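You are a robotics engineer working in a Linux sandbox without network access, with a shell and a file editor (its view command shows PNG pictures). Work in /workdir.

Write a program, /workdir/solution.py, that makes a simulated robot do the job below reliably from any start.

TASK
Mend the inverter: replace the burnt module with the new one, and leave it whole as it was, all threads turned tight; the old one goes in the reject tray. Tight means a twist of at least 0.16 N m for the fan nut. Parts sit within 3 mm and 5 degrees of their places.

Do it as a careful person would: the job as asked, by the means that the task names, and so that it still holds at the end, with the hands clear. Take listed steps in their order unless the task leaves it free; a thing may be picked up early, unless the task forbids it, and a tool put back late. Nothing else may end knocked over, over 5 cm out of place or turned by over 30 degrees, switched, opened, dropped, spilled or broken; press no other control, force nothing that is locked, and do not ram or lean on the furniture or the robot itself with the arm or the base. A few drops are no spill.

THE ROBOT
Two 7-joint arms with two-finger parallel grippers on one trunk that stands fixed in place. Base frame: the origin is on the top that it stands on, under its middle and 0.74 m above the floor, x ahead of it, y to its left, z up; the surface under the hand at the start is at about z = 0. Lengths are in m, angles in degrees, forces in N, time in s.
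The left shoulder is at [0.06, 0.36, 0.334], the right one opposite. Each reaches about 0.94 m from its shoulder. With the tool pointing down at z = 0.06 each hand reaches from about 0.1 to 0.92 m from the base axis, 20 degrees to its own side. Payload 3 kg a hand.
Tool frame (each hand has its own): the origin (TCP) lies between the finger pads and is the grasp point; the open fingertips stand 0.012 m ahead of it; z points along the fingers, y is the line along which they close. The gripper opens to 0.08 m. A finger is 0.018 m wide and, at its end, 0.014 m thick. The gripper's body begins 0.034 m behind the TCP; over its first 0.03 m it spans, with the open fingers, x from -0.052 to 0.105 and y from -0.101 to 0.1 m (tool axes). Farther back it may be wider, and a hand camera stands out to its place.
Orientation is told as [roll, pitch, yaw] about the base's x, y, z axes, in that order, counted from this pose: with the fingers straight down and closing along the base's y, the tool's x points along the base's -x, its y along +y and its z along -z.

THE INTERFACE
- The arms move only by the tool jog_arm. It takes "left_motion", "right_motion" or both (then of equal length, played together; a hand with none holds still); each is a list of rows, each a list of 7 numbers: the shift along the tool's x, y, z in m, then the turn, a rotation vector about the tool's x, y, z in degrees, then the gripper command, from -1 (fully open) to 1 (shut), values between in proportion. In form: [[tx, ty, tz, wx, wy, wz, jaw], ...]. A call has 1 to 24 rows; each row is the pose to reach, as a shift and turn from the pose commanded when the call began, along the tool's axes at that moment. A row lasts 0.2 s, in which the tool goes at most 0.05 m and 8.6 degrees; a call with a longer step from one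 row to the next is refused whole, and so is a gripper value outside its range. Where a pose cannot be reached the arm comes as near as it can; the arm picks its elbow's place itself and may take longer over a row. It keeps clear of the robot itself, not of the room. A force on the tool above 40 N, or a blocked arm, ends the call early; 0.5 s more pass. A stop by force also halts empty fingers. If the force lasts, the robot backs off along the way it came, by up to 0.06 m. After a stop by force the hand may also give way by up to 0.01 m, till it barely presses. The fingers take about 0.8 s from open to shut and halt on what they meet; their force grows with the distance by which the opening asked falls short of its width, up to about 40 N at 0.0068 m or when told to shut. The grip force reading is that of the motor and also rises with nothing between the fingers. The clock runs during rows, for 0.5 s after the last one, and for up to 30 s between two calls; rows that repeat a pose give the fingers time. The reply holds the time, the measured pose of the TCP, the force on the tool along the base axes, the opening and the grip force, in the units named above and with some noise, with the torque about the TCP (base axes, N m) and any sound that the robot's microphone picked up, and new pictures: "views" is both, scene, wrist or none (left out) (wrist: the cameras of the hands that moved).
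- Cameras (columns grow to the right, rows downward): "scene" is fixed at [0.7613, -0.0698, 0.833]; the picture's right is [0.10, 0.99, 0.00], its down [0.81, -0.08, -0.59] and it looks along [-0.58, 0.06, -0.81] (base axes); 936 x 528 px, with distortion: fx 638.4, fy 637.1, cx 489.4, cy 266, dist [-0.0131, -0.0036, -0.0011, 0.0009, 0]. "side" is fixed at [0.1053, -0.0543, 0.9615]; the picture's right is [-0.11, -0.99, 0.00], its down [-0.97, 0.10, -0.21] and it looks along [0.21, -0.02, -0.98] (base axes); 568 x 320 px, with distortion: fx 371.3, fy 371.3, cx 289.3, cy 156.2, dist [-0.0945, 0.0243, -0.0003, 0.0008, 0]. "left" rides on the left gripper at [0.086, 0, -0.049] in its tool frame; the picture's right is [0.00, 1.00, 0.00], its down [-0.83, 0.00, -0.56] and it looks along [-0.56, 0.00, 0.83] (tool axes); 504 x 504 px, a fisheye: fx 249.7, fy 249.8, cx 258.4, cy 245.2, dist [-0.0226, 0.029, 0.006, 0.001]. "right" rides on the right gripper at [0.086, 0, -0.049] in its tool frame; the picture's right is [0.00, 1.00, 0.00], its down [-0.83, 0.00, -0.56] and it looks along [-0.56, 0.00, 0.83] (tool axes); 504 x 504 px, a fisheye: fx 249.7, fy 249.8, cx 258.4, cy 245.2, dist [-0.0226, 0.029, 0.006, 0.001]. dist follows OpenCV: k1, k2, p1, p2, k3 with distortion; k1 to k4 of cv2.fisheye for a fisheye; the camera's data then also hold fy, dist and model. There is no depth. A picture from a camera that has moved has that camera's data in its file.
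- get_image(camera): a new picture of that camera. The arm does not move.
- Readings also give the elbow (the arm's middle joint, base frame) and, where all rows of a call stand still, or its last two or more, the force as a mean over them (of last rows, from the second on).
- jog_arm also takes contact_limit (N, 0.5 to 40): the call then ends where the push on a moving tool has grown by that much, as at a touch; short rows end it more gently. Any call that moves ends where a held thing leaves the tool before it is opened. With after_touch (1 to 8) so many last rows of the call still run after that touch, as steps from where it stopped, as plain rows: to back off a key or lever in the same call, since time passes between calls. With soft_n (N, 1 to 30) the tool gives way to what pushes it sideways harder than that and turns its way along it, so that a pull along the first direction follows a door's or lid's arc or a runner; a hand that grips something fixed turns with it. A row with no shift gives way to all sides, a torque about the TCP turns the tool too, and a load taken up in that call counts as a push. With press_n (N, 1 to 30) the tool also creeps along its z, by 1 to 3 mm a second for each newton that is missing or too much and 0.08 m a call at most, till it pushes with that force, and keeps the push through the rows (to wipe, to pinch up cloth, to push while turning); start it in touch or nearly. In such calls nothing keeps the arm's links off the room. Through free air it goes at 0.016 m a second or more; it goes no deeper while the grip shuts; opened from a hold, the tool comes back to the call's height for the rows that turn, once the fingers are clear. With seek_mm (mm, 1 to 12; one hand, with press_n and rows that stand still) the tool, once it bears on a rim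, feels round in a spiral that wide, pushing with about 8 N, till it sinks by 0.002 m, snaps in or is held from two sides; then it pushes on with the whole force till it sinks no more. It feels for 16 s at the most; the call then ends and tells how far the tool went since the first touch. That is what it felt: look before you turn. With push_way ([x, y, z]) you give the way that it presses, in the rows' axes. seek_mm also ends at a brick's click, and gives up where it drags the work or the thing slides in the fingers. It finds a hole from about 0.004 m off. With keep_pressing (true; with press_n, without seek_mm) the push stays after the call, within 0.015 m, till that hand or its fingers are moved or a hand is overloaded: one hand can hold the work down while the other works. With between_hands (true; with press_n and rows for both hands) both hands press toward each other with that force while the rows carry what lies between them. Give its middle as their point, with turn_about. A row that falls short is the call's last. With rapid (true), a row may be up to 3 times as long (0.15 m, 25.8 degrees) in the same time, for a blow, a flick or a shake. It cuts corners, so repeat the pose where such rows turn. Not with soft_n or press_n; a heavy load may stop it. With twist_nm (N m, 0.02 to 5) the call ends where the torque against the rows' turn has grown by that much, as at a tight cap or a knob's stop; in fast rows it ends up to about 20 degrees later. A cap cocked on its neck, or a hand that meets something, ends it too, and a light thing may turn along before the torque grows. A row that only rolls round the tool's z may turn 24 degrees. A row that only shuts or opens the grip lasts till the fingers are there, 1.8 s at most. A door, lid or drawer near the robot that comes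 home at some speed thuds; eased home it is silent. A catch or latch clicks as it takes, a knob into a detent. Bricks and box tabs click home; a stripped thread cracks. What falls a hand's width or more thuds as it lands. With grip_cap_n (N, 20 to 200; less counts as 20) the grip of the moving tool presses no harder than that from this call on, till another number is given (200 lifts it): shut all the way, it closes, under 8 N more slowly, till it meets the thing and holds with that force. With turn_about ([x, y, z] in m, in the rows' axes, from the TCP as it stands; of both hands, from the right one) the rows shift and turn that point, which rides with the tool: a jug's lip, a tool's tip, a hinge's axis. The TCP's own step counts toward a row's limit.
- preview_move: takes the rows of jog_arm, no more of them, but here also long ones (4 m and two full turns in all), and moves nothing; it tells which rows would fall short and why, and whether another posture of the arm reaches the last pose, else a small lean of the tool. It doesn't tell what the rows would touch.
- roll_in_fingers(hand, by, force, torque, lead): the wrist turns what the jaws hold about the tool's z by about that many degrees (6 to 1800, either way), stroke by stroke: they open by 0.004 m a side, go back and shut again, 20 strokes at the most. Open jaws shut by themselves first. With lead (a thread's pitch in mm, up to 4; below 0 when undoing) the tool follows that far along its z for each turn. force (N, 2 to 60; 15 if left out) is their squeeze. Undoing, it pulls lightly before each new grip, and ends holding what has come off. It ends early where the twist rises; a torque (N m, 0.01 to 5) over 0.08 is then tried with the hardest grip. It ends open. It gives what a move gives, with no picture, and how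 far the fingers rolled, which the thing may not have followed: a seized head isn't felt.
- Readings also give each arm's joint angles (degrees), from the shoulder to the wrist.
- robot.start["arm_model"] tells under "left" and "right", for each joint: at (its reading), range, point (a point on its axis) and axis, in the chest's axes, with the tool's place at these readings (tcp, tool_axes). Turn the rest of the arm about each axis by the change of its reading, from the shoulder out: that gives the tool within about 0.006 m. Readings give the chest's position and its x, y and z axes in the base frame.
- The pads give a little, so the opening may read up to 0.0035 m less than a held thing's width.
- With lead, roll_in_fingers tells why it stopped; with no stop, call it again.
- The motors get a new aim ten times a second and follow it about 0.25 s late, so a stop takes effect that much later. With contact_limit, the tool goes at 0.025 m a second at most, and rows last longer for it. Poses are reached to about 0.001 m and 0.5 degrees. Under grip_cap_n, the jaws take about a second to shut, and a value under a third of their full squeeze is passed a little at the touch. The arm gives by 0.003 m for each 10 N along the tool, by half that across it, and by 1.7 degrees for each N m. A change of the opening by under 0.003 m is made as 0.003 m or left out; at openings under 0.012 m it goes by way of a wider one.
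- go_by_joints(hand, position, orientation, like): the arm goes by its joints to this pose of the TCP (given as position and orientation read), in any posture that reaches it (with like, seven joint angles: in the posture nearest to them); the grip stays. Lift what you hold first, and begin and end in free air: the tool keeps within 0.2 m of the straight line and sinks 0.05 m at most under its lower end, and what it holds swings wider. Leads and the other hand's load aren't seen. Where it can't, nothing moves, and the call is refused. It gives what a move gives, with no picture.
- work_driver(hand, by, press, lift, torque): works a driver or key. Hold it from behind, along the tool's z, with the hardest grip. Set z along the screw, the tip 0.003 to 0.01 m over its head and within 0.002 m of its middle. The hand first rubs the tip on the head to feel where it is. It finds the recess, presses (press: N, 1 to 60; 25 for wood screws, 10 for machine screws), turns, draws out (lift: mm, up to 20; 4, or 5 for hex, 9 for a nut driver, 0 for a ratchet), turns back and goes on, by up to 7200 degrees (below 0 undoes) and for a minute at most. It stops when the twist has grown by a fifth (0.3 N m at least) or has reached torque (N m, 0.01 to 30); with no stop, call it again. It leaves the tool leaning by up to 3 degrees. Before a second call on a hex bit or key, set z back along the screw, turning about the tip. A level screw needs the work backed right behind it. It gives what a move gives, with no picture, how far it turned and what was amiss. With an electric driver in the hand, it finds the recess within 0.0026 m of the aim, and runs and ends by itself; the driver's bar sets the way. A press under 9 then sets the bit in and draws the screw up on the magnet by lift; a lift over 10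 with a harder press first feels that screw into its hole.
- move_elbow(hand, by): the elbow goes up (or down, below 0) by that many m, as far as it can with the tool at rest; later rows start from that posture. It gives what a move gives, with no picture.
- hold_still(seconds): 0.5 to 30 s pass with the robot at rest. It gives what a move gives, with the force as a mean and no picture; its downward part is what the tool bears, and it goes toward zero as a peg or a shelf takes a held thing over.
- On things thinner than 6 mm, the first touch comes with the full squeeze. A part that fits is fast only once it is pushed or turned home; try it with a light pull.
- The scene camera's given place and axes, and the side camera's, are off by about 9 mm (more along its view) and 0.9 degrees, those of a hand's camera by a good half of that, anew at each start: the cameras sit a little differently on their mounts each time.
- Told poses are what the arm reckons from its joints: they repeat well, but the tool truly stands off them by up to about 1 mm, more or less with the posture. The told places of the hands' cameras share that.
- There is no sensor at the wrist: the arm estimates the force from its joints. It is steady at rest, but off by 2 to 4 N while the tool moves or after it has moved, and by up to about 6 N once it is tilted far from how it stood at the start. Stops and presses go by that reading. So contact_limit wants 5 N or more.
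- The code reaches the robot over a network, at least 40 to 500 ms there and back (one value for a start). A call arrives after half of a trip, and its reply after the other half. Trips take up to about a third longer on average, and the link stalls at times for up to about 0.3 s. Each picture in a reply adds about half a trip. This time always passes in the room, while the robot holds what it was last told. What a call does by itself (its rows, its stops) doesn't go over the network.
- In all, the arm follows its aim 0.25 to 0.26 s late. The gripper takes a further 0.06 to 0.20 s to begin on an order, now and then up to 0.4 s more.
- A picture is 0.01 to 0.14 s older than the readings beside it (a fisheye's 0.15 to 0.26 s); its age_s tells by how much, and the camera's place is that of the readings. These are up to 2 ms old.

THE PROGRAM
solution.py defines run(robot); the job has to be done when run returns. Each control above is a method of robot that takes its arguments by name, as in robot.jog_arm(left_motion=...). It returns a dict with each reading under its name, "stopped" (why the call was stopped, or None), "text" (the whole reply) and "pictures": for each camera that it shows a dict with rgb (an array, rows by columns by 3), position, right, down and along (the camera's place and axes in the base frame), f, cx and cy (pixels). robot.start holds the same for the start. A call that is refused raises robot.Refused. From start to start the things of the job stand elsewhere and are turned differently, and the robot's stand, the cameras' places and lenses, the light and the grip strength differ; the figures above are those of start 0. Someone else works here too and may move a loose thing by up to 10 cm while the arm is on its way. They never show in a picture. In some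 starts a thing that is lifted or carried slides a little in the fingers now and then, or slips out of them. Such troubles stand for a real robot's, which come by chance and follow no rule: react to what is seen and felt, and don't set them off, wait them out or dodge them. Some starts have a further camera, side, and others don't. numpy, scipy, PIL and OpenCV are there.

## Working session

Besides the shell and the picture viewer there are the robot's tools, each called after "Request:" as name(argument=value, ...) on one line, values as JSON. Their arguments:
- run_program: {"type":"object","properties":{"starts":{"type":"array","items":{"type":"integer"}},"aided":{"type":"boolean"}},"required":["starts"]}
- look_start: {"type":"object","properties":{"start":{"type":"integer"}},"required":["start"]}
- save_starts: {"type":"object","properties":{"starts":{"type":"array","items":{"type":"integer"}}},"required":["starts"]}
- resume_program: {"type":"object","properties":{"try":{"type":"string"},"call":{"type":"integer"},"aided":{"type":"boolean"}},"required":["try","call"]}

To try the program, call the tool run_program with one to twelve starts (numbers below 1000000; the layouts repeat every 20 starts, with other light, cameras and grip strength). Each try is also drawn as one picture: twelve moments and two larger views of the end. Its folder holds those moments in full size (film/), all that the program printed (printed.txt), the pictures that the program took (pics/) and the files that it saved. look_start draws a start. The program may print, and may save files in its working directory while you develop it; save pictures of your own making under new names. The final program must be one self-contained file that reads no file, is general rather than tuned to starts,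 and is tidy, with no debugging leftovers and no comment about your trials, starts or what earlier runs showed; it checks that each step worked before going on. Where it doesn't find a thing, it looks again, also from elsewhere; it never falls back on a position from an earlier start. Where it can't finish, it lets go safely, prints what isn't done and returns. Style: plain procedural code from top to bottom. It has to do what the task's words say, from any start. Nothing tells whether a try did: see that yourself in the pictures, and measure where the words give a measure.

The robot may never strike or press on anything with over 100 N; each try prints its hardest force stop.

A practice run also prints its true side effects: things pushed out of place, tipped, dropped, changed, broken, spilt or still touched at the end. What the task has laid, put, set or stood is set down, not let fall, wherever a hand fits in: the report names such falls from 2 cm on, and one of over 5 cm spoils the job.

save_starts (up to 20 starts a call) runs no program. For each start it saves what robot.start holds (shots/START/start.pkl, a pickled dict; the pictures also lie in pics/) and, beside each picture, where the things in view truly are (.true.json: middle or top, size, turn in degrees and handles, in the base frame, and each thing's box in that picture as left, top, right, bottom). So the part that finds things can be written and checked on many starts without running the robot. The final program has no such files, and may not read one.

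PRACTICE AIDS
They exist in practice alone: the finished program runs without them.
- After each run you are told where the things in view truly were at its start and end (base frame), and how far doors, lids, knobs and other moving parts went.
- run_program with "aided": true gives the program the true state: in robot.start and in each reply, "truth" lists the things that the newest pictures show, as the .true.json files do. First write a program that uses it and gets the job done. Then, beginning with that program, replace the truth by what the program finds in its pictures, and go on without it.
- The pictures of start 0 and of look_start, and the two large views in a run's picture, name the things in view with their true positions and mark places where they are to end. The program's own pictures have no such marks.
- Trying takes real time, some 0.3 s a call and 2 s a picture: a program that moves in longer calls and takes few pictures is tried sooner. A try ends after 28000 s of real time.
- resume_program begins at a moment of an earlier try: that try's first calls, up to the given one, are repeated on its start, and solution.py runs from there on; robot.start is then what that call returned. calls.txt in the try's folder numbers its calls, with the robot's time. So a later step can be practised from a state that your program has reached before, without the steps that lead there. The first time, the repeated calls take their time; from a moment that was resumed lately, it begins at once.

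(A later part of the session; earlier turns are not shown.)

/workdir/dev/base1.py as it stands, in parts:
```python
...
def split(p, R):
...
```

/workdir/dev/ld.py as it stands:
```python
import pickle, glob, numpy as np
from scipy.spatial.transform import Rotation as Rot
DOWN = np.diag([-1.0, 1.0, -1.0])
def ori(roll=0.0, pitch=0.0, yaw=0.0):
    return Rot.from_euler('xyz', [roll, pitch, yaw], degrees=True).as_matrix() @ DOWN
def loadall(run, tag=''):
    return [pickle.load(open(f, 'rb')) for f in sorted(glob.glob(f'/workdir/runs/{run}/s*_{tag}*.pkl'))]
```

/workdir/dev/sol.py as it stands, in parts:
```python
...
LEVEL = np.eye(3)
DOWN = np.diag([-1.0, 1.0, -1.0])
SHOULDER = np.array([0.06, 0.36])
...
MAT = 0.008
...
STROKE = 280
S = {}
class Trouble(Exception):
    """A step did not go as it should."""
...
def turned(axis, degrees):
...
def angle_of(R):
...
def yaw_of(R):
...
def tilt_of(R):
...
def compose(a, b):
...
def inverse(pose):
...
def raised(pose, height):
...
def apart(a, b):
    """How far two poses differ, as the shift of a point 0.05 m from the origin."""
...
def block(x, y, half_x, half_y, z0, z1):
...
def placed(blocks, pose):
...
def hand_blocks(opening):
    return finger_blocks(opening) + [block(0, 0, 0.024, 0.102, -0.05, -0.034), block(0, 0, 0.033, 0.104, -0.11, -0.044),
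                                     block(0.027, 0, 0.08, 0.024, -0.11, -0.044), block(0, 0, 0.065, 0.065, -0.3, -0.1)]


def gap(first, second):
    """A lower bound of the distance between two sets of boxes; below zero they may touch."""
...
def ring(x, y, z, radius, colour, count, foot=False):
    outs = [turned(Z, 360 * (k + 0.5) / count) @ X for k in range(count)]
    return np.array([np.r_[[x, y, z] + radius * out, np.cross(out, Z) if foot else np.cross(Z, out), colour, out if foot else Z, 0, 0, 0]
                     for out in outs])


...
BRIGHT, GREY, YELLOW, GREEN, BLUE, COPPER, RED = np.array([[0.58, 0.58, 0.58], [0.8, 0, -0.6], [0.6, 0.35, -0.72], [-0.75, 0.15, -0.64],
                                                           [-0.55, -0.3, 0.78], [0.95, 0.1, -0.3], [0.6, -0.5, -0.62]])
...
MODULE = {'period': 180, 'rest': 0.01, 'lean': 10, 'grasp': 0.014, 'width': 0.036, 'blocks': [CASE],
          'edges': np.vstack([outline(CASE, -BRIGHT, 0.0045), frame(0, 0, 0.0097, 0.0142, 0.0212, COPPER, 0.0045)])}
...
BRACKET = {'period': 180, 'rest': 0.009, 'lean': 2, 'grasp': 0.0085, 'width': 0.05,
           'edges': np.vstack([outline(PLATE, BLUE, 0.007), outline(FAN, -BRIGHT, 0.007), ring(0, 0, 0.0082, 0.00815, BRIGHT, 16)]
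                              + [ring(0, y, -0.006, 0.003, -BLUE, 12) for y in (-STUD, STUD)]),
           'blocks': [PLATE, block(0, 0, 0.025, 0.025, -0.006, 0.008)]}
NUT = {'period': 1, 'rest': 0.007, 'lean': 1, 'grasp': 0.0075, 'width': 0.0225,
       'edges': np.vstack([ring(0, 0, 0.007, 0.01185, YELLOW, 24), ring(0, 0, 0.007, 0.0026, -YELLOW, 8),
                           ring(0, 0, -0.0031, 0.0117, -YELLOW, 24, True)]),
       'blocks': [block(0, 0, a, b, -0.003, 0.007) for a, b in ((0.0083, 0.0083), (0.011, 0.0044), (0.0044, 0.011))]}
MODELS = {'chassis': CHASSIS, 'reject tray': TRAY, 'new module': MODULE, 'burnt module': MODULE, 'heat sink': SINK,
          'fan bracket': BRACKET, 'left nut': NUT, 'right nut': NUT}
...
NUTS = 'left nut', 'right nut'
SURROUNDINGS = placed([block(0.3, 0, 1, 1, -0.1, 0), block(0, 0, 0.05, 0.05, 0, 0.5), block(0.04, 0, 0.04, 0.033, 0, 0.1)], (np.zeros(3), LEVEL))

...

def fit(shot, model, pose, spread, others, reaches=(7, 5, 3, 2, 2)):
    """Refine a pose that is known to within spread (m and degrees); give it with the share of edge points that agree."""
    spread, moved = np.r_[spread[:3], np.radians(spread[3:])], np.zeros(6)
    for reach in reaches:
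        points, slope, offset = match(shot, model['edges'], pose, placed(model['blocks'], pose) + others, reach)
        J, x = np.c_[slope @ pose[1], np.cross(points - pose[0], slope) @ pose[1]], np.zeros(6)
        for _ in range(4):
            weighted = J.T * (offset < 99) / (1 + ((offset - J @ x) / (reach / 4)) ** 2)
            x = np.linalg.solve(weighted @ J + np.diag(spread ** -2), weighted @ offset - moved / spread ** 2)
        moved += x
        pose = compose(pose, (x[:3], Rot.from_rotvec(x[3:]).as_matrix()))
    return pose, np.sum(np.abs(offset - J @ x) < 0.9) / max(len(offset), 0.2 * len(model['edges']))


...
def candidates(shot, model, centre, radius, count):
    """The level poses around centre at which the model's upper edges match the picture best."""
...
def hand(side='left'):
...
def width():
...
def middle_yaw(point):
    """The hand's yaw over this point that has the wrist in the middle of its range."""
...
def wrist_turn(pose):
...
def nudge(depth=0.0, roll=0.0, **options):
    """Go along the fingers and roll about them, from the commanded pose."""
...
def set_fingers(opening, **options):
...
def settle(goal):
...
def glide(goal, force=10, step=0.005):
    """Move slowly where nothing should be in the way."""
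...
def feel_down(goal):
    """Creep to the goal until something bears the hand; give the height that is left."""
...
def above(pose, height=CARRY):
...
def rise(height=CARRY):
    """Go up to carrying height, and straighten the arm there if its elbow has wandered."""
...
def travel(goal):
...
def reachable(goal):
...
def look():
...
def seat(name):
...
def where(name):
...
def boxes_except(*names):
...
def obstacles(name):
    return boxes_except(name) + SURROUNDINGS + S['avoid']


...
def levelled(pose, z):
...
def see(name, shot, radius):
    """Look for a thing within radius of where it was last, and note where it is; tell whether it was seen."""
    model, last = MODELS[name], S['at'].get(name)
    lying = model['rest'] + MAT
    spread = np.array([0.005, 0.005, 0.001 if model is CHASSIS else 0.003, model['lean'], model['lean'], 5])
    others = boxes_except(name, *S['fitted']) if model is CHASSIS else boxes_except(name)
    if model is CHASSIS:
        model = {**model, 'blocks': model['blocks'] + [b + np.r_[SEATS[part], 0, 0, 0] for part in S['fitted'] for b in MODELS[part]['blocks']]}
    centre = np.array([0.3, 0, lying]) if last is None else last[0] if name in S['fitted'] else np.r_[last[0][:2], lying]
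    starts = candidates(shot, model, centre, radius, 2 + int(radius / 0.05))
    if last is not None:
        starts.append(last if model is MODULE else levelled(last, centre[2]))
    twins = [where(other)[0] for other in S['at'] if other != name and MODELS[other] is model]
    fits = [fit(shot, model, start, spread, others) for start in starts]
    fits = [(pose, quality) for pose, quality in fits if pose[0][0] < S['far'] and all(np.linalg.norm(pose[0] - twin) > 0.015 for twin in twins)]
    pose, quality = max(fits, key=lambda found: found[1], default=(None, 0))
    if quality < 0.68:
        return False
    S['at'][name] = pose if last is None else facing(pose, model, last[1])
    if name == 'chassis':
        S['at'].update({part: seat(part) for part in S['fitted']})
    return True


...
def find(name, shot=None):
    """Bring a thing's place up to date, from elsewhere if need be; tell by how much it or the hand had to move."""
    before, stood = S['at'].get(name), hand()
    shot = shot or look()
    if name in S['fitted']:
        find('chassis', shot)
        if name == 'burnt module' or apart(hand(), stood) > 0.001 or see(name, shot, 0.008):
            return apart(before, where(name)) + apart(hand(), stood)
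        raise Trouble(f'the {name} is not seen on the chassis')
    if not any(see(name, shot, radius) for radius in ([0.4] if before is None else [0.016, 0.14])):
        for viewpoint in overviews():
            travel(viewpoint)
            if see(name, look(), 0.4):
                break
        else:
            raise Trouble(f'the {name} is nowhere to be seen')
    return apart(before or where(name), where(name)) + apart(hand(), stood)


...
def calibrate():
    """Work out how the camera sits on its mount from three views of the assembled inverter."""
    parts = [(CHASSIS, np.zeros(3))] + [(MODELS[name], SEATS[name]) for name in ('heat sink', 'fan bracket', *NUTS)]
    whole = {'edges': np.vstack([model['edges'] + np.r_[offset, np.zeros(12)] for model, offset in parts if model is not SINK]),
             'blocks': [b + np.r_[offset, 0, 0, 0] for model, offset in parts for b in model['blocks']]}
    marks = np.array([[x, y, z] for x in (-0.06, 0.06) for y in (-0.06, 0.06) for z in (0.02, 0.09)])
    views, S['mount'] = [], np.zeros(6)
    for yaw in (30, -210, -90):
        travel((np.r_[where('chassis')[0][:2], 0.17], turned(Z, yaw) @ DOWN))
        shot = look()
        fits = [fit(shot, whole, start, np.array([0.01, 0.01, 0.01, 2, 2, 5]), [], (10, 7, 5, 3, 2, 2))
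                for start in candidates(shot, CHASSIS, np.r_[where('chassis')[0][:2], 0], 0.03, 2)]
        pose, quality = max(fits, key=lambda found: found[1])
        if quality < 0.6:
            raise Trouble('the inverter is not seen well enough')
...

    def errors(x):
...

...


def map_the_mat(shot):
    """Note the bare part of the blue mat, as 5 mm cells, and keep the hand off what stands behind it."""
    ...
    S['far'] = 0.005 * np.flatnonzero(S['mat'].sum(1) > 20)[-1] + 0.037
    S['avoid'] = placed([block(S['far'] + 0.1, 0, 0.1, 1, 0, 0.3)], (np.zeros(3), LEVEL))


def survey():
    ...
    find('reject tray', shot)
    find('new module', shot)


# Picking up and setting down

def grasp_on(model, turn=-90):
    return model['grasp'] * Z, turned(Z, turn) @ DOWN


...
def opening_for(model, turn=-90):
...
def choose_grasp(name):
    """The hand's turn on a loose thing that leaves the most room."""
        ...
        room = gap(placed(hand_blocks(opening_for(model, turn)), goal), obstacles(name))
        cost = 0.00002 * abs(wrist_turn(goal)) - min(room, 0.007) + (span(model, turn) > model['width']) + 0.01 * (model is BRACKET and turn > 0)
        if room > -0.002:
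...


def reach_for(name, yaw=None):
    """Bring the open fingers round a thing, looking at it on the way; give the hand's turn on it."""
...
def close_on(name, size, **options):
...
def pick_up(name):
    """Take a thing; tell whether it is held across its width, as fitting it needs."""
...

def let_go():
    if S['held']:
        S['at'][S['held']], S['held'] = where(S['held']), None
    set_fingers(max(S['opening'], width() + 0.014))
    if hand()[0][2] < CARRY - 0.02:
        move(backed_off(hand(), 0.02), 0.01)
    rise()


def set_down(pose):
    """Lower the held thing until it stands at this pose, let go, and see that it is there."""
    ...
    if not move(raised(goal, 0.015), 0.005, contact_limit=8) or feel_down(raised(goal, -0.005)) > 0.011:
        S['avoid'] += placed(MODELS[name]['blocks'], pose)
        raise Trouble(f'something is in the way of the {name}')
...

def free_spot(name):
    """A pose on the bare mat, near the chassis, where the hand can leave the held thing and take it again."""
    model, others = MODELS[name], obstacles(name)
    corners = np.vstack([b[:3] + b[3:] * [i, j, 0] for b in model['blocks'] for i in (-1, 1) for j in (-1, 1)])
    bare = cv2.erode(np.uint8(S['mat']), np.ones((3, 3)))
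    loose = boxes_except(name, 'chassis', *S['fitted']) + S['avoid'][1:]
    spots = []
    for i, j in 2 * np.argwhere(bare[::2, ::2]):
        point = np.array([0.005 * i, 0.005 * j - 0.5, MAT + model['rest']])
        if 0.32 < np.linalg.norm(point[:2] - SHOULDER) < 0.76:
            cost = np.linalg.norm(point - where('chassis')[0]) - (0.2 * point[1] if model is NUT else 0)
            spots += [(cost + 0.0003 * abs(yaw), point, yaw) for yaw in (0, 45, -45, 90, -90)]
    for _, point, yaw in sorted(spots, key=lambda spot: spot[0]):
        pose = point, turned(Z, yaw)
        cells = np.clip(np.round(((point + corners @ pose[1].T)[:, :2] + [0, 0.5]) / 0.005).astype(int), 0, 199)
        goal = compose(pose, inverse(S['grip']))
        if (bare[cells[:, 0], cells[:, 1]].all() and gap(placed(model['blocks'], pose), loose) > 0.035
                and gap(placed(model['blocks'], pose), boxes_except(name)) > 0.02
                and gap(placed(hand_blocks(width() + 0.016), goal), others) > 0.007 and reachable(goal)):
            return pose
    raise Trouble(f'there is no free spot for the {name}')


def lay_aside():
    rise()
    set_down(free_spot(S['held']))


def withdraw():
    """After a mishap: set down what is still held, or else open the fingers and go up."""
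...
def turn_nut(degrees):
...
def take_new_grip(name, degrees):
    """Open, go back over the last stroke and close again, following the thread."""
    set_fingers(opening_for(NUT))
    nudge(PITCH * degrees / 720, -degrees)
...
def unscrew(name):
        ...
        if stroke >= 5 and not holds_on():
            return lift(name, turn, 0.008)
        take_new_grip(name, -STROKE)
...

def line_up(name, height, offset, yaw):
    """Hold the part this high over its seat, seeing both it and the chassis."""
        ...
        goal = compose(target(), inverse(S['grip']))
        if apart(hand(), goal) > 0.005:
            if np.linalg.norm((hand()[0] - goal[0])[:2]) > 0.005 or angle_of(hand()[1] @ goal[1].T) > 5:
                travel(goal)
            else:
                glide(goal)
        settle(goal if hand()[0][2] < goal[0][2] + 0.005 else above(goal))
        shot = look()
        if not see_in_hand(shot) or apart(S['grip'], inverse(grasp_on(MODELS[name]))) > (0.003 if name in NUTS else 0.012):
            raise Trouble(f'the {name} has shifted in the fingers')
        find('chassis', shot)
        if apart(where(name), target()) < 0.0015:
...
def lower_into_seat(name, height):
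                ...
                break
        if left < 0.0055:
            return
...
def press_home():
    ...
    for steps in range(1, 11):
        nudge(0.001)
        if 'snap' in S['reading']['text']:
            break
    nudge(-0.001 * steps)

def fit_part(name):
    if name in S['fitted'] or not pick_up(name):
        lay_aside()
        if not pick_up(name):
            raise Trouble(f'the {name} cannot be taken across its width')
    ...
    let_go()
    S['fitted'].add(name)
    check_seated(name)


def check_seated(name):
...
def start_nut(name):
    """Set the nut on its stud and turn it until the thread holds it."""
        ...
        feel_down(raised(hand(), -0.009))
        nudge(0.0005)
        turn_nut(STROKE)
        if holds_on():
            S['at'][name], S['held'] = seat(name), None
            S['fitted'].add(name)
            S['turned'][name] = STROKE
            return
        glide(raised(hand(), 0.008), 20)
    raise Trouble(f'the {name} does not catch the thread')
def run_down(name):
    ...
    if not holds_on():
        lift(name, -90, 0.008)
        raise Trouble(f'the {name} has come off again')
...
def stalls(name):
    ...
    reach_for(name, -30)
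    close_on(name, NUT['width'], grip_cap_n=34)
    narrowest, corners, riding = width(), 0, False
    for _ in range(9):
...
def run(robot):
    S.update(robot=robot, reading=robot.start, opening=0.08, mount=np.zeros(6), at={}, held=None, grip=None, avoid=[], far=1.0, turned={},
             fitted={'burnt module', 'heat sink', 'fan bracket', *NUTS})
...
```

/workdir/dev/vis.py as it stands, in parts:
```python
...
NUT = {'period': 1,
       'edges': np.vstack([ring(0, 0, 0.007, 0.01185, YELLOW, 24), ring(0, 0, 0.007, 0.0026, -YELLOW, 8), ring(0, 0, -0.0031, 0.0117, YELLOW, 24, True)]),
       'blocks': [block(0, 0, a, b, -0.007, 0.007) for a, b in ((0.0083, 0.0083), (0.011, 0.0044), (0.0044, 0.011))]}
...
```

```bash
cd /workdir; python3 - <<'E'
s=open('dev/sol.py').read()
def rep(a,b,n=1):
    global s
    assert s.count(a)==n,(a,s.count(a))
    s=s.replace(a,b)
rep('''    return np.array([np.r_[[x, y, z] + radius * out, np.cross(out, Z) if foot else np.cross(Z, out), colour, out if foot else Z, 0, 0, 0]
                     for out in outs])''','''    return np.array([np.r_[[x, y, z] + radius * out, np.cross(Z, out), colour, out if foot else Z, 0, 0, 0] for out in outs])''')
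rep("0.0117, -YELLOW, 24, True","0.0117, YELLOW, 24, True")
rep('''def fit(shot, model, pose, spread, others, reaches=(7, 5, 3, 2, 2)):
    """Refine a pose that is known to within spread (m and degrees); give it with the share of edge points that agree."""
    spread, moved = np.r_[spread[:3], np.radians(spread[3:])], np.zeros(6)
    for reach in reaches:
''','''def fit(shot, model, pose, spread, others, slack=0.003):
    """Refine a pose that is known to within spread (m and degrees); give it with the share of edge points that agree."""
    spread, moved = np.r_[spread[:3], np.radians(spread[3:])], np.zeros(6)
    widest = max(4, slack * shot['focal'][0] / np.linalg.norm(pose[0] - shot['eye']))
    for reach in np.round(np.r_[np.geomspace(widest, 2, 5), 2]):
''')
rep("[], (10, 7, 5, 3, 2, 2))","[], 0.009)")
rep('''    centre = np.array([0.3, 0, lying]) if last is None else last[0] if name in S['fitted'] else np.r_[last[0][:2], lying]
    starts = candidates(shot, model, centre, radius, 2 + int(radius / 0.05))
    if last is not None:
        starts.append(last if model is MODULE else levelled(last, centre[2]))
''','''    centre = np.array([0.3, -0.05, lying]) if last is None else last[0] if radius < 0.02 else np.r_[last[0][:2], lying]
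    starts = candidates(shot, model, centre, radius, 2 + int(radius / 0.05))
    if last is not None:
        starts.append(last if model is MODULE else levelled(last, 0 if name == 'chassis' else centre[2]))
''')
rep("+ 0.01 * (model is BRACKET and turn > 0)","+ 0.003 * (model is not MODULE and turn != -90)")
rep('''        if apart(hand(), goal) > 0.005:
            if np.linalg.norm((hand()[0] - goal[0])[:2]) > 0.005 or angle_of(hand()[1] @ goal[1].T) > 5:
                travel(goal)
            else:
                glide(goal)
        settle(goal if hand()[0][2] < goal[0][2] + 0.005 else above(goal))
        shot = look()
        if not see_in_hand(shot) or apart(S['grip'], inverse(grasp_on(MODELS[name]))) > (0.003 if name in NUTS else 0.012):
            raise Trouble(f'the {name} has shifted in the fingers')
''','''        if apart(raised(hand(), goal[0][2] - hand()[0][2]), goal) > 0.008:
            travel(goal)
        else:
            glide(goal)
            settle(goal)
        shot = look()
        if not see_in_hand(shot) or not held_true(name):
            raise Trouble(f'the {name} has shifted in the fingers')
''')
rep('''def line_up(name''','''def held_true(name):
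    """Whether the part sits in the fingers well enough to be fitted; a nut has to turn about its own axis."""
    if name in NUTS and (np.hypot(*S['grip'][0][:2]) > 0.0013 or tilt_of(S['grip'][1] @ DOWN) > 1):
        return False
    return apart(S['grip'], inverse(grasp_on(MODELS[name]))) < 0.01


def line_up(name''')
rep("if left < 0.0055:","if left < 0.0062:")
rep("nudge(-0.001 * steps)","nudge(0.001 * (1 - steps))")
rep("    if name in S['fitted'] or not pick_up(name):","    if not pick_up(name):")
rep('''    let_go()
    S['fitted'].add(name)
    check_seated(name)


def check_seated(name):
    find(name)
''','''    let_go()
    check_seated(name)
    S['fitted'].add(name)


def check_seated(name):
    shot = look()
    find('chassis', shot)
    find(name, shot)
''')
rep("nudge(0.0005)","nudge(0.001)")
rep('''            S['at'][name], S['held'] = seat(name), None
            S['fitted'].add(name)
            S['turned'][name] = STROKE
            return
''','''            S['fitted'].add(name)
            S['strokes'][name] = 1
            return let_go()
''')
rep('''    if name in S['fitted']:
        turn = reach_for(name, middle_yaw(where(name)[0]) - STROKE / 2)
    else:
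        start_nut(name)
    while S['turned'][name] < 7 * STROKE:
        take_new_grip(name, STROKE)
        turn_nut(STROKE)
        S['turned'][name] += STROKE
''','''    if name not in S['fitted']:
        start_nut(name)
    reach_for(name, middle_yaw(where(name)[0]) + STROKE / 2)
    close_on(name, NUT['width'])
    for stroke in range(7 - S['strokes'][name]):
        if stroke:
            take_new_grip(name, STROKE)
        turn_nut(STROKE)
        S['strokes'][name] += 1
''')
rep("turned={}","strokes={}")
open('dev/sol.py','w').write(s)
E
cat > dev/wrap.py <<'E'


# ---- dev wrapper ----
import pickle, time, sys, traceback
_f = open('log.txt', 'a', buffering=1)
_N = [0, 0]
def _w(*a): print(*a, file=_f)
def _r(x, n=4): return np.round(np.array(x, float), n).tolist()
def _p(pose): return '%s y%.1f t%.1f' % (_r(pose[0] * 1000, 1), yaw_of(pose[1]), tilt_of(pose[1]))
_ask = ask
def ask(control, **a):
    r = _ask(control, **a)
    _N[0] += 1
    if control == 'get_image':
        _N[1] += 1
        S['truth'] = r.get('truth', [])
        pic = {k: v for k, v in r['pictures']['left'].items()}
        pic['rgb'] = cv2.imencode('.png', pic['rgb'])[1]
        with open('s%03d.pkl' % _N[1], 'wb') as f:
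            pickle.dump({'pic': pic, 'truth': S['truth'], 'S': {k: ({a: b for a, b in v.items() if a != 'pictures'} if k == 'reading' else v) for k, v in S.items() if k != 'robot'}}, f)
        _w('  shot', _N[1])
    elif control == 'preview_move':
        _w('  preview', [l[:200] for l in r['text'].split('\n')][:2])
    else:
        extra = [l[:220] for l in r['text'].split('\n') if not l.startswith(('left', 'right', 'chest', 'time_s'))]
        _w('%d t%.0f %s n%d %s %s F%s T%s w%.1f %s %s %s' % (_N[0], r['time_s'], control[:3], len(a.get('left_motion', [])), _r(np.array(r['left_position']) * 1000, 1), r['left_orientation'], r['left_force'], r['left_ft_torque'][2], r['left_gripper_width'] * 1000, r['left_gripper_force'], str(np.round(r['left_joint angles']).astype(int).tolist()).replace(' ', ''), extra or ''))
    return r
_TN = {'chassis': 'inverter chassis', 'heat sink': 'finned heat sink', 'left nut': 'fan nut', 'right nut': 'fan nut'}
def _err(name):
    pose = where(name)
    c = [t for t in S.get('truth', []) if t['name'] == _TN.get(name, name) and 'centre' in t]
    if not c or pose is None: return ''
    p = pose[0] + (pose[1] @ [0.018, 0, 0.047] if name == 'chassis' else 0)
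    t = min(c, key=lambda t: np.linalg.norm(t['centre'] - p))
    return 'err %s yaw %s tilt %s' % (_r((p - t['centre']) * 1000, 1), t['yaw'] + 90, t.get('tilt'))
_Q = []
_fit = fit
def fit(*a, **k):
    r = _fit(*a, **k); _Q.append(round(float(r[1]), 2)); return r
_see = see
def see(name, shot, radius):
    _Q.clear(); t0 = time.process_time(); ok = _see(name, shot, radius)
    _w('  see', name, radius, ok, sorted(_Q)[::-1][:4], _p(where(name)) if ok else '', _err(name), '%.1fs' % (time.process_time() - t0))
    return ok
_sih = see_in_hand
def see_in_hand(shot):
    _Q.clear(); ok = _sih(shot)
    d = compose(grasp_on(MODELS[S['held']]), S['grip'])
    _w('  inhand', S['held'], ok, sorted(_Q)[::-1][:4], 'slide', _r(d[0] * 1000, 1), _r(Rot.from_matrix(d[1]).as_rotvec(degrees=True), 1), _p(where(S['held'])), _err(S['held']))
    return ok
def _traced(fn):
    def g(*a, **k):
        _w('>>', fn.__name__, [x for x in a if isinstance(x, (str, int, float, tuple)) and not (isinstance(x, tuple) and not isinstance(x[0], str))])
        try:
            r = fn(*a, **k)
        except Trouble as t:
            _w('!!', fn.__name__, t); raise
        if r is not None: _w('<<', fn.__name__, _p(r) if isinstance(r, tuple) else r)
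        return r
    return g
for _n in 'survey calibrate take_off reject fit_part run_down start_nut stalls inspect withdraw free_spot choose_grasp line_up press_home set_down holds_on'.split():
    if _n in globals(): globals()[_n] = _traced(globals()[_n])
_run = run
def run(robot):
    try:
        _run(robot)
    except Exception:
        _w(traceback.format_exc()); raise
    _w('mount', _r(S['mount'][:3] * 1000, 2), _r(np.degrees(S['mount'][3:]), 2))
    print('time', S['reading']['time_s'])
E
cat > dev/t9.py <<'E'
import sys,time; sys.path.insert(0,'/workdir/dev')
import sol
from sol import *
from ld import loadall
import pickle
cal=pickle.load(open('/workdir/dev/cal1.pkl','rb'))
def shot_of(l):
    S['reading']=l['last']; sol.ask=lambda *a,**k:{'pictures':{'left':l['pic']}}
    return look()
def reset(): S.update(opening=0.08, mount=np.zeros(6), at={}, held=None, grip=None, avoid=[], far=1.0, strokes={}, fitted={'burnt module', 'heat sink', 'fan bracket', *NUTS})
_fit=sol.fit; Q=[]
def f(*a,**k):
    r=_fit(*a,**k); Q.append(round(float(r[1]),2)); return r
sol.fit=f
sol.reachable=lambda g: abs(wrist_turn(g))<152
if __name__=='__main__':
  for st in (1,2,5,10,12,14,16,17):
    reset(); l=loadall('009_start%d'%st,'over')[0]; s=shot_of(l)
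    for name in ('chassis','reject tray','new module'):
        Q.clear(); t0=time.time(); ok=see(name,s,.4); print(st,name,ok,sorted(Q)[::-1][:5],where(name)[0].round(4) if ok else '',round(tilt_of(where(name)[1])) if ok else '','%.1fs'%(time.time()-t0))
        if name=='chassis': S['mount']=cal[st][0]; see(name,s,.016); map_the_mat(s); print('  far-cx',S['far']-where('chassis')[0][0], S['mat'].sum())
    c=where('chassis')[0]
    for name in (*NUTS,'fan bracket','heat sink'):
        S['fitted'].discard(name); S['held']=name; S['grip']=inverse(grasp_on(MODELS[name])); S['reading']['left_gripper_width']=MODELS[name]['width']
        t0=time.time()
        try:
            p=free_spot(name); print('   ',name,(p[0]-c).round(3),yaw_of(p[1]).round(),'%.1fs'%(time.time()-t0)); S['at'][name]=p
        except Trouble as t: print('   ',t)
        S['held']=None
    S['fitted'].discard('burnt module'); S['at'].pop('burnt module')
    try: print('    grasp',choose_grasp('new module'))
    except Trouble as t: print('   ',t)
E
python3 dev/t9.py
```

```text
1 chassis True [0.89, 0.89, 0.89, 0.89, 0.58] [ 0.3562 -0.0564 -0.0017] 0 3.0s
  far-cx 0.20797524148552243 6343
1 reject tray True [0.99, 0.99, 0.99, 0.97, 0.43] [ 0.338  -0.3703  0.0217] 1 0.5s
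1 new module True [1.0, 1.0, 1.0, 1.0, 0.47] [ 0.2513 -0.041   0.0199] 2 0.5s
    left nut [-0.004  0.135  0.016] 0.0 0.0s
    right nut [0.066 0.135 0.016] 0.0 0.0s
    fan bracket [ 0.076 -0.195  0.018] 45.0 0.1s
    heat sink [-0.044  0.205  0.024] -45.0 0.1s
    grasp -90
2 chassis True [0.91, 0.91, 0.91, 0.91, 0.91] [0.2572 0.041  0.0011] 0 2.3s
  far-cx 0.20352364828835834 6516
2 reject tray True [1.0, 1.0, 1.0, 1.0, 1.0] [ 0.2365 -0.2707  0.0211] 1 0.6s
2 new module True [0.99, 0.99, 0.97, 0.97, 0.39] [ 0.1131 -0.0951  0.0163] 12 0.6s
    left nut [0.077 0.135 0.015] 0.0 0.1s
    right nut [ 0.057 -0.135  0.015] 0.0 0.1s
    there is no free spot for the fan bracket
    there is no free spot for the heat sink
    there is no room to take the new module
5 chassis True [0.94, 0.93, 0.91, 0.9, 0.9] [ 0.3536 -0.0081 -0.0042] 0 2.5s
  far-cx 0.2024403498591995 5910
5 reject tray True [1.0, 1.0, 0.99, 0.99, 0.99] [ 0.3365 -0.3224  0.0212] 1 0.7s
5 new module True [0.99, 0.97, 0.97, 0.97, 0.58] [ 0.2376 -0.0412  0.0186] 2 0.5s
    left nut [-0.005  0.136  0.017] 0.0 0.0s
    right nut [-0.105  0.056  0.017] 45.0 0.0s
    fan bracket [0.075 0.196 0.019] 0.0 0.1s
    heat sink [0.025 0.336 0.025] 90.0 0.2s
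    grasp 90
10 chassis True [0.9, 0.9, 0.9, 0.9, 0.9] [ 0.2534  0.0421 -0.0025] 0 2.9s
  far-cx 0.20827453798610812 6727
10 reject tray True [1.0, 1.0, 0.99, 0.99, 0.99] [ 0.24   -0.2732  0.0205] 1 0.6s
10 new module True [1.0, 1.0, 1.0, 1.0, 0.66] [0.1368 0.0175 0.0191] 1 0.6s
    left nut [0.076 0.136 0.016] 0.0 0.0s
    right nut [ 0.066 -0.134  0.016] 0.0 0.2s
    there is no free spot for the fan bracket
    there is no free spot for the heat sink
    there is no room to take the new module
12 chassis True [0.92, 0.92, 0.92, 0.92, 0.92] [ 0.3605  0.0406 -0.0029] 0 2.8s
  far-cx 0.2071387131263452 6316
12 reject tray True [0.99, 0.97, 0.97, 0.97, 0.96] [ 0.3376 -0.2721  0.02  ] 1 0.6s
12 new module True [1.0, 0.88, 0.67, 0.64, 0.62] [ 0.2229 -0.1403  0.0174] 17 0.6s
    left nut [-0.005  0.135  0.015] 0.0 0.1s
    right nut [-0.095  0.015  0.015] 90.0 0.1s
    fan bracket [ 0.065 -0.165  0.017] 90.0 0.2s
    heat sink [0.075 0.195 0.023] 0.0 0.2s
    grasp -90
14 chassis True [0.93, 0.93, 0.93, 0.93, 0.93] [ 0.2977 -0.0057 -0.0011] 0 4.6s
  far-cx 0.20327831316081907 6362
14 reject tray True [0.96, 0.96, 0.96, 0.96, 0.94] [ 0.2894 -0.3216  0.0209] 1 0.6s
14 new module True [1.0, 1.0, 0.88, 0.61, 0.57] [ 0.1691 -0.1129  0.0183] 14 0.5s
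    left nut [-0.004  0.135  0.016] 0.0 0.0s
    right nut [-0.094  0.015  0.016] 90.0 0.1s
    fan bracket [ 0.066 -0.165  0.018] 90.0 0.1s
    heat sink [0.076 0.195 0.024] 0.0 0.1s
    grasp -90
16 chassis True [0.96, 0.96, 0.95, 0.95, 0.95] [ 0.345  -0.0033  0.0018] 0 2.8s
  far-cx 0.20292040629973335 5245
16 reject tray True [0.99, 0.97, 0.97, 0.94, 0.43] [ 0.3389 -0.322   0.0203] 1 0.6s
16 new module True [1.0, 0.88, 0.86, 0.64, 0.53] [ 0.2178 -0.0832  0.0165] 21 0.7s
    left nut [-0.094  0.015  0.014] 90.0 0.0s
    right nut [ 0.066 -0.135  0.014] 0.0 0.1s
    fan bracket [0.036 0.245 0.016] 45.0 0.1s
    there is no free spot for the heat sink
    there is no room to take the new module
17 chassis True [0.88, 0.88, 0.88, 0.88, 0.88] [ 0.2541 -0.0566  0.0015] 0 3.5s
  far-cx 0.20293660697183608 6344
17 reject tray True [1.0, 1.0, 1.0, 1.0, 0.53] [ 0.2378 -0.3713  0.0207] 1 0.6s
17 new module True [1.0, 1.0, 0.78, 0.78, 0.72] [ 0.1307 -0.221   0.0186] 1 0.5s
    left nut [-0.004  0.135  0.015] 0.0 0.1s
    right nut [0.066 0.135 0.015] 0.0 0.1s
    fan bracket [ 0.066 -0.165  0.017] 90.0 0.1s
    heat sink [0.056 0.215 0.023] 90.0 0.1s
    grasp 90
```

```bash
cd /workdir; python3 - <<'E'
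s=open('dev/sol.py').read()
def rep(a,b,n=1):
    global s
    assert s.count(a)==n,(a,s.count(a))
    s=s.replace(a,b)
a=s.index("def free_spot(name):"); b=s.index("def withdraw():")
s=s[:a]+'''def free_spot(name):
    """Reserve a pose on the bare mat, near the chassis, where the hand can leave a part and take it again."""
    model, bare = MODELS[name], cv2.erode(np.uint8(S['mat']), np.ones((3, 3)))
    corners = np.vstack([b[:3] + b[3:] * [i, j, 0] for b in model['blocks'] for i in (-1, 1) for j in (-1, 1)])
    reserved = [box for other, spot in S['spots'].items() if other != name for box in placed(MODELS[other]['blocks'], spot)]
    everything, loose = obstacles(name) + reserved, boxes_except(name, 'chassis', *S['fitted']) + reserved + S['blocked']
    grasp = inverse(S['grip']) if name == S['held'] else grasp_on(model)
    points = [np.array([0.01 * i, 0.01 * j - 0.5, MAT + model['rest']]) for i, j in np.argwhere(bare[::2, ::2])]
    spots = [(point, yaw) for point in points if 0.32 < np.linalg.norm(point[:2] - SHOULDER) < 0.76 for yaw in (0, 45, -45, 90, -90)]
    for point, yaw in sorted(spots, key=lambda spot: np.linalg.norm(spot[0] - where('chassis')[0]) + 0.0005 * abs(spot[1])):
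        pose = point, turned(Z, yaw)
        body, goal = placed(model['blocks'], pose), compose(pose, grasp)
        cells = np.clip(np.round(((point + corners @ pose[1].T)[:, :2] + [0, 0.5]) / 0.005).astype(int), 0, 199)
        if (bare[cells[:, 0], cells[:, 1]].all() and gap(body, loose) > 0.03 and gap(body, boxes_except(name)) > 0.018
                and gap(placed(hand_blocks(opening_for(model)), goal), everything) > 0.007 and reachable(goal)):
            S['spots'][name] = pose
            return pose
    raise Trouble(f'there is no free spot for the {name}')


def lay_aside():
    rise()
    set_down(free_spot(S['held']))


'''+s[b:]
rep("    return boxes_except(name) + SURROUNDINGS + S['avoid']","    return boxes_except(name) + placed(SURROUNDINGS + [block(S['far'] + 0.1, 0, 0.1, 1, 0, 0.3)], (np.zeros(3), LEVEL))")
rep("SURROUNDINGS = placed([block(0.3, 0, 1, 1, -0.1, 0), block(0, 0, 0.05, 0.05, 0, 0.5), block(0.04, 0, 0.04, 0.033, 0, 0.1)], (np.zeros(3), LEVEL))",
    "SURROUNDINGS = [block(0.3, 0, 1, 1, -0.1, 0), block(0, 0, 0.05, 0.05, 0, 0.5), block(0.04, 0, 0.04, 0.033, 0, 0.1)]")
rep("    S['avoid'] = placed([block(S['far'] + 0.1, 0, 0.1, 1, 0, 0.3)], (np.zeros(3), LEVEL))\n","")
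rep("S['avoid'] += ","S['blocked'] += ")
rep("avoid=[]","spots={}, blocked=[]")
rep('''    find('new module', shot)
''','''    find('new module', shot)
    for name in ('heat sink', 'fan bracket', *NUTS):
        free_spot(name)
''')
rep('''    S['fitted'].discard(name)
''','''    S['fitted'].discard(name)
''')
open('dev/sol.py','w').write(s)
E
sed -i 's/avoid=\[\]/spots={}, blocked=[]/' dev/t9.py
cat > dev/t10.py <<'E'
from t9 import *
import json,glob
import matplotlib
E
cat > dev/t10.py <<'E'
from t9 import *
import json,glob
ims=[]
for st in range(20):
    T={}
    for f in glob.glob(f'/workdir/shots/{st}/pics/*.true.json'):
        j=json.load(open(f)); j=j if isinstance(j,list) else j.get('things',j)
        for t in j:
            if 'centre' in t: T.setdefault(t['name'],t)
    reset(); S['reading']=pickle.load(open(f'/workdir/shots/{st}/start.pkl','rb'))
    c=np.r_[T['fan bracket']['centre'][:2],0]; S['at']['chassis']=c,LEVEL
    S['at'].update({p:seat(p) for p in S['fitted']}); S['at']['reject tray']=c+[-.017,-.315,.023],LEVEL
    t=T['new module']; R=turned(Y,-t['tilt'])@turned(Z,t['yaw']+90); S['at']['new module']=np.array(t['centre']),R
    x,y=np.meshgrid(.005*np.arange(200),.005*np.arange(200)-.5,indexing='ij'); u,v=x-c[0],y-c[1]
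    m=(u>-.125)&(u<.171)&(abs(v)<.388)&~((abs(u+.047)<.042)&(abs(v+.175)<.047))&~((abs(u+.017)<.07)&(abs(v+.32)<.063))&~((abs(u-.018)<.085)&(abs(v)<.105))
    S['mat']=m; S['far']=c[0]+.203; out=[]
    for name in ('heat sink','fan bracket',*NUTS):
        try: p=free_spot(name); out.append('%s %d'%((p[0]-c)[:2].round(2),yaw_of(p[1]).round()))
        except Trouble as e: out.append('NONE')
    for n,p in S['spots'].items(): S['at'][n]=p; S['fitted'].discard(n)
    S['fitted'].discard('burnt module'); S['at'].pop('burnt module')
    g=[round(gap(placed(hand_blocks(opening_for(MODULE,k)),compose(where('new module'),grasp_on(MODULE,k))),obstacles('new module'))*1e3) for k in (-90,90,0,180)]
    w=[round(wrist_turn(compose(where('new module'),grasp_on(MODULE,k)))) for k in (-90,90,0,180)]
    try: p=free_spot('new module'); out.append('%s %d'%((p[0]-c)[:2].round(2),yaw_of(p[1]).round()))
    except Trouble as e: out.append('NONE')
    print(st,c[:2],*out,g,w)
E
python3 dev/t10.py
```

```text
0 [0.304 0.045] [0.06 0.2 ] 0 [0.08 0.34] 90 [-0.09 -0.  ] 90 [ 0.07 -0.13] 0 [ 0.03 -0.2 ] 0 [-11, -11, 14, -1] [90, -90, -180, 0]
1 [ 0.354 -0.055] [-0.   0.2] 0 [ 0.08 -0.16] 90 [-0.09  0.1 ] 45 [-0.09 -0.06] 90 [0.09 0.14] 0 [-2, -2, 3, 14] [-150, 30, -60, 120]
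2 [0.254 0.045] [0.1  0.16] 45 [ 0.08 -0.16] 90 [ 0.1  -0.24] -45 [0.13 0.26] 90 [ 0.12 -0.3 ] 90 [-35, -35, -35, -35] [-68, 112, 22, -158]
3 [0.304 0.045] [0.06 0.2 ] 0 [ 0.08 -0.16] 90 [-0.09  0.03] 90 [0.13 0.13] 90 [ 0.11 -0.24] 90 [2, 4, 1, 1] [-63, 117, 27, -153]
4 [0.304 0.045] [0.06 0.2 ] 0 [ 0.08 -0.16] 90 [-0.09  0.02] 90 [0.13 0.13] 90 [ 0.11 -0.24] 90 [10, 10, 11, 11] [-21, 159, 69, -111]
5 [ 0.354 -0.005] [-0.   0.2] 0 [ 0.08 -0.16] 90 [-0.09  0.05] 90 [0.09 0.14] 0 [0.09 0.21] 0 [15, 15, 10, 10] [156, -24, -114, 66]
6 [0.254 0.045] [0.1  0.16] 45 [ 0.08 -0.16] 90 [ 0.1  -0.24] -45 [0.13 0.26] 90 [ 0.12 -0.3 ] 90 [17, -1, 1, 1] [-109, 71, -19, 161]
7 [ 0.354 -0.005] [-0.   0.2] 0 [ 0.08 -0.16] 90 [-0.09 -0.01] 90 [-0.09  0.09] 45 [0.09 0.15] 0 [12, 12, 5, 5] [130, -50, -140, 40]
8 [0.254 0.045] [0.1  0.16] 45 [ 0.08 -0.16] 90 [ 0.1  -0.24] -45 [0.13 0.26] 90 [ 0.12 -0.3 ] 90 [18, -3, -12, -12] [-60, 120, 30, -150]
9 [0.304 0.045] [0.06 0.2 ] 0 [ 0.09 -0.2 ] 90 [-0.09 -0.  ] 90 [ 0.07 -0.13] 0 [0.08 0.32] 0 [-9, -9, 1, 8] [-108, 72, -18, 162]
10 [0.254 0.045] [0.1  0.16] 45 [ 0.08 -0.16] 90 [ 0.1  -0.24] -45 [0.13 0.26] 90 [ 0.12 -0.3 ] 90 [-18, -18, -10, -10] [3, -177, 93, -87]
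11 [0.304 0.045] [0.06 0.2 ] 0 [ 0.09 -0.19] 45 [-0.09 -0.  ] 90 [-0.09 -0.07] 90 [0.08 0.32] 0 [-3, 11, 0, 0] [3, -177, 93, -87]
12 [0.354 0.045] [0.01 0.2 ] 0 [ 0.08 -0.16] 90 [-0.09 -0.  ] 90 [-0.09  0.06] 90 [0.1  0.16] 45 [6, 6, 8, 8] [-120, 60, -30, 150]
13 [0.354 0.045] [0.01 0.2 ] 0 [ 0.08 -0.16] 90 [-0.09 -0.  ] 90 [-0.09  0.06] 90 [0.1  0.16] 45 [18, 18, 17, 17] [-178, 2, -88, 92]
14 [ 0.304 -0.005] [0.04 0.2 ] 0 [ 0.08 -0.16] 90 [-0.09 -0.01] 90 [-0.09  0.07] 90 [0.13 0.15] 90 [-13, -13, -13, -13] [-107, 73, -17, 163]
15 [0.304 0.045] [0.06 0.2 ] 0 [ 0.08 -0.16] 90 [-0.09 -0.  ] 90 [-0.09 -0.07] 90 [ 0.11 -0.24] 90 [17, 17, 18, 18] [107, -73, -163, 17]
16 [ 0.354 -0.005] [-0.   0.2] 0 [ 0.08 -0.16] 90 [-0.09 -0.01] 90 [-0.09  0.09] 45 [0.09 0.15] 0 [1, 1, 1, 1] [27, -153, 117, -63]
17 [ 0.254 -0.055] [0.05 0.2 ] 0 [ 0.08 -0.16] 90 [-0.09 -0.03] 90 [-0.09  0.11] -90 [ 0.11 -0.24] 90 [18, 18, 18, 18] [105, -75, -165, 15]
18 [ 0.304 -0.005] [0.04 0.2 ] 0 [ 0.08 -0.16] 90 [-0.09 -0.01] 90 [-0.09  0.07] 90 [0.13 0.15] 90 [11, 11, 5, 5] [-68, 112, 22, -158]
19 [ 0.254 -0.005] [0.09 0.2 ] 0 [ 0.08 -0.16] 90 [ 0.1  -0.24] -45 [ 0.13 -0.3 ] 90 [0.13 0.34] 90 [18, 18, 18, 18] [163, -17, -107, 73]
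```

```bash
cd /workdir; python3 - <<'E'
s=open('dev/sol.py').read()
def rep(a,b,n=1):
    global s
    assert s.count(a)==n,(a,s.count(a))
    s=s.replace(a,b)
a=s.index("def grasp_on(model"); b=s.index("def let_go():")
s=s[:a]+'''def grasp_on(model, turn=-90, lean=0):
    """The hand's pose in a thing's frame; left as it is, the grasp across its width by which parts are fitted."""
    return model['grasp'] * Z, turned(Z, turn) @ turned(Y, lean) @ DOWN


def backed_off(pose, distance):
    return compose(pose, (-distance * Z, LEVEL))


def span(model, grasp):
    """The thing's size between the fingers; only a module is ever taken lengthwise."""
    return 0.05 if model is MODULE and abs(grasp[1][1, 1]) > 0.9 else model['width']


def opening_for(model, grasp):
    return span(model, grasp) + (0.012 if model is NUT else 0.016)


def choose_grasp(name):
    """The grasp on a loose thing that leaves the most room; a module in a tight place may be taken another way first."""
    model, options = MODELS[name], []
    ways = [(-90, 0, 0)] + [(0, 0, 0.005)] * (model is MODULE) + [(turn, lean, 0.008) for turn in (-90, 0) for lean in (-15, 15) if model is MODULE]
    for flip in range(0, 360, max(model['period'], 30)):
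        pose = compose(where(name), (np.zeros(3), turned(Z, flip)))
        for turn, lean, cost in ways:
            grasp = grasp_on(model, turn, lean)
            goal = compose(pose, grasp)
            room = gap(placed(hand_blocks(opening_for(model, grasp)), goal), obstacles(name))
            if room > -0.004:
                options.append((cost - min(room, 0.007) + 0.00001 * abs(wrist_turn(goal)) + 0.002 * (flip > 0), pose, grasp))
    for _, pose, grasp in sorted(options, key=lambda option: option[0]):
        if reachable(compose(pose, grasp)):
            S['at'][name] = pose
            return grasp
    raise Trouble(f'there is no room to take the {name}')


def reach_for(name, yaw=None):
    """Bring the open fingers round a thing, looking at it on the way, and close them; give the grasp."""
    def goal(distance):
        pose = where(name)
        return backed_off(compose(levelled(pose, pose[0][2]) if tilt_of(pose[1]) < 3 else pose, grasp), distance)

    model = MODELS[name]
    for _ in range(5):
        rise()
        grasp = choose_grasp(name) if name not in S['fitted'] else grasp_on(model, -90 if yaw is None else yaw - yaw_of(where(name)[1]))
        S['opening'] = opening_for(model, grasp)
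        travel(goal(0.03))
        if find(name) > 0.012:
            continue
        glide(goal(0.03))
        if find(name) > 0.005:
            continue
        settle(goal(0.03))
        glide(goal(0.02), step=0.004)
        if feel_down(goal(0)) > 0.003:
            raise Trouble(f'the fingers met something beside the {name}')
        close_on(name, span(model, grasp))
        return grasp
    raise Trouble(f'the {name} does not stay in its place')


def close_on(name, size):
    set_fingers(0, grip_cap_n=34 if name in NUTS else 200)
    if abs(width() - size) > 0.004:
        raise Trouble(f'the fingers did not close on the {name}')


def lift(name, grasp):
    """Draw the gripped thing out slowly, then take it up to carrying height."""
    clearance = 0.042 if name == 'heat sink' and name in S['fitted'] else 0.012
    S['fitted'].discard(name)
    S['held'], S['grip'] = name, inverse(grasp)
    glide(raised(hand(), clearance), 20, 0.003)
    rise()


def pick_up(name):
    lift(name, reach_for(name))


'''+s[b:]
rep("hand_blocks(opening_for(model)), goal), everything","hand_blocks(opening_for(model, grasp)), goal), everything")
rep("    set_fingers(opening_for(NUT))","    set_fingers(opening_for(NUT, None))")
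rep('''    turn = reach_for(name, middle_yaw(where(name)[0]) - STROKE / 2)
    close_on(name, NUT['width'])
''','''    reach_for(name, middle_yaw(where(name)[0]) - STROKE / 2)
''')
rep("return lift(name, turn, 0.008)","return lift(name, grasp_on(NUT))")
rep("lift(name, -90, 0.008)","lift(name, grasp_on(NUT))")
rep('''    if not pick_up(name):
        lay_aside()
        if not pick_up(name):
            raise Trouble(f'the {name} cannot be taken across its width')
''','''    pick_up(name)
    if not held_true(name):
        lay_aside()
        pick_up(name)
''')
rep('''STROKE / 2)
    close_on(name, NUT['width'])
    for stroke in range(7''','''STROKE / 2)
    for stroke in range(7''')
rep('''    close_on(name, NUT['width'], grip_cap_n=34)
''','')
rep("block(0, 0, 0.05, 0.05, 0, 0.5), block(0.04, 0, 0.04, 0.033, 0, 0.1)]","block(0, 0, 0.047, 0.047, 0, 0.07), block(0.04, 0, 0.039, 0.033, 0.06, 0.1), block(0, 0, 0.022, 0.022, 0, 0.5)]")
rep("block(0, 0, 0.065, 0.065, -0.3, -0.1)","block(0, 0, 0.05, 0.05, -0.3, -0.1)")
open('dev/sol.py','w').write(s)
s=open('dev/t10.py').read()
s=s.replace("opening_for(MODULE,k)","opening_for(MODULE,grasp_on(MODULE,k))").replace("    print(st,c[:2],*out,g,w)","""    try: gr=choose_grasp('new module'); r=(round(yaw_of(gr[1]@DOWN)),round(tilt_of(gr[1]@DOWN)),round(1e3*gap(placed(hand_blocks(opening_for(MODULE,gr)),compose(where('new module'),gr)),obstacles('new module'))))
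    except Trouble: r=None
    print(st,c[:2],g,w,r,'NONE' in out)""")
open('dev/t10.py','w').write(s)
E
python3 dev/t10.py; cat dev/sol.py dev/wrap.py > solution.py
```

```text
0 [0.304 0.045] [-11, -11, 14, -1] [90, -90, -180, 0] (0, 15, 11) False
1 [ 0.354 -0.055] [-2, -2, 3, 14] [-150, 30, -60, 120] (0, 0, 14) False
2 [0.254 0.045] [0, -5, -13, -13] [-68, 112, 22, -158] (-90, 0, 0) False
3 [0.304 0.045] [2, 5, 1, 1] [-63, 117, 27, -153] (-90, 0, 5) False
4 [0.304 0.045] [11, 11, 11, 11] [-21, 159, 69, -111] (-90, 0, 11) False
5 [ 0.354 -0.005] [15, 15, 10, 10] [156, -24, -114, 66] (-90, 0, 15) False
6 [0.254 0.045] [17, -1, 2, 2] [-109, 71, -19, 161] (-90, 0, 17) False
7 [ 0.354 -0.005] [12, 12, 5, 5] [130, -50, -140, 40] (-90, 0, 12) False
8 [0.254 0.045] [18, -3, -12, -12] [-60, 120, 30, -150] (-90, 0, 18) False
9 [0.304 0.045] [-9, -9, 1, 8] [-108, 72, -18, 162] (0, 0, 1) False
10 [0.254 0.045] [-17, -17, -9, -9] [3, -177, 93, -87] (0, 15, -3) False
11 [0.304 0.045] [-3, 11, 0, 0] [3, -177, 93, -87] (-90, 15, 9) False
12 [0.354 0.045] [6, 6, 8, 8] [-120, 60, -30, 150] (-90, 0, 6) False
13 [0.354 0.045] [18, 18, 17, 17] [-178, 2, -88, 92] (-90, 0, 18) False
14 [ 0.304 -0.005] [7, -3, 0, 0] [-107, 73, -17, 163] (-90, 0, 7) False
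15 [0.304 0.045] [17, 17, 18, 18] [107, -73, -163, 17] (-90, 0, 17) False
16 [ 0.354 -0.005] [1, 1, 11, 11] [27, -153, 117, -63] (-90, 0, 1) False
17 [ 0.254 -0.055] [14, 14, 18, 18] [105, -75, -165, 15] (-90, 0, 14) False
18 [ 0.304 -0.005] [11, 11, 5, 5] [-68, 112, 22, -158] (-90, 0, 11) False
19 [ 0.254 -0.005] [18, 18, 18, 18] [163, -17, -107, 73] (-90, 0, 18) False
```

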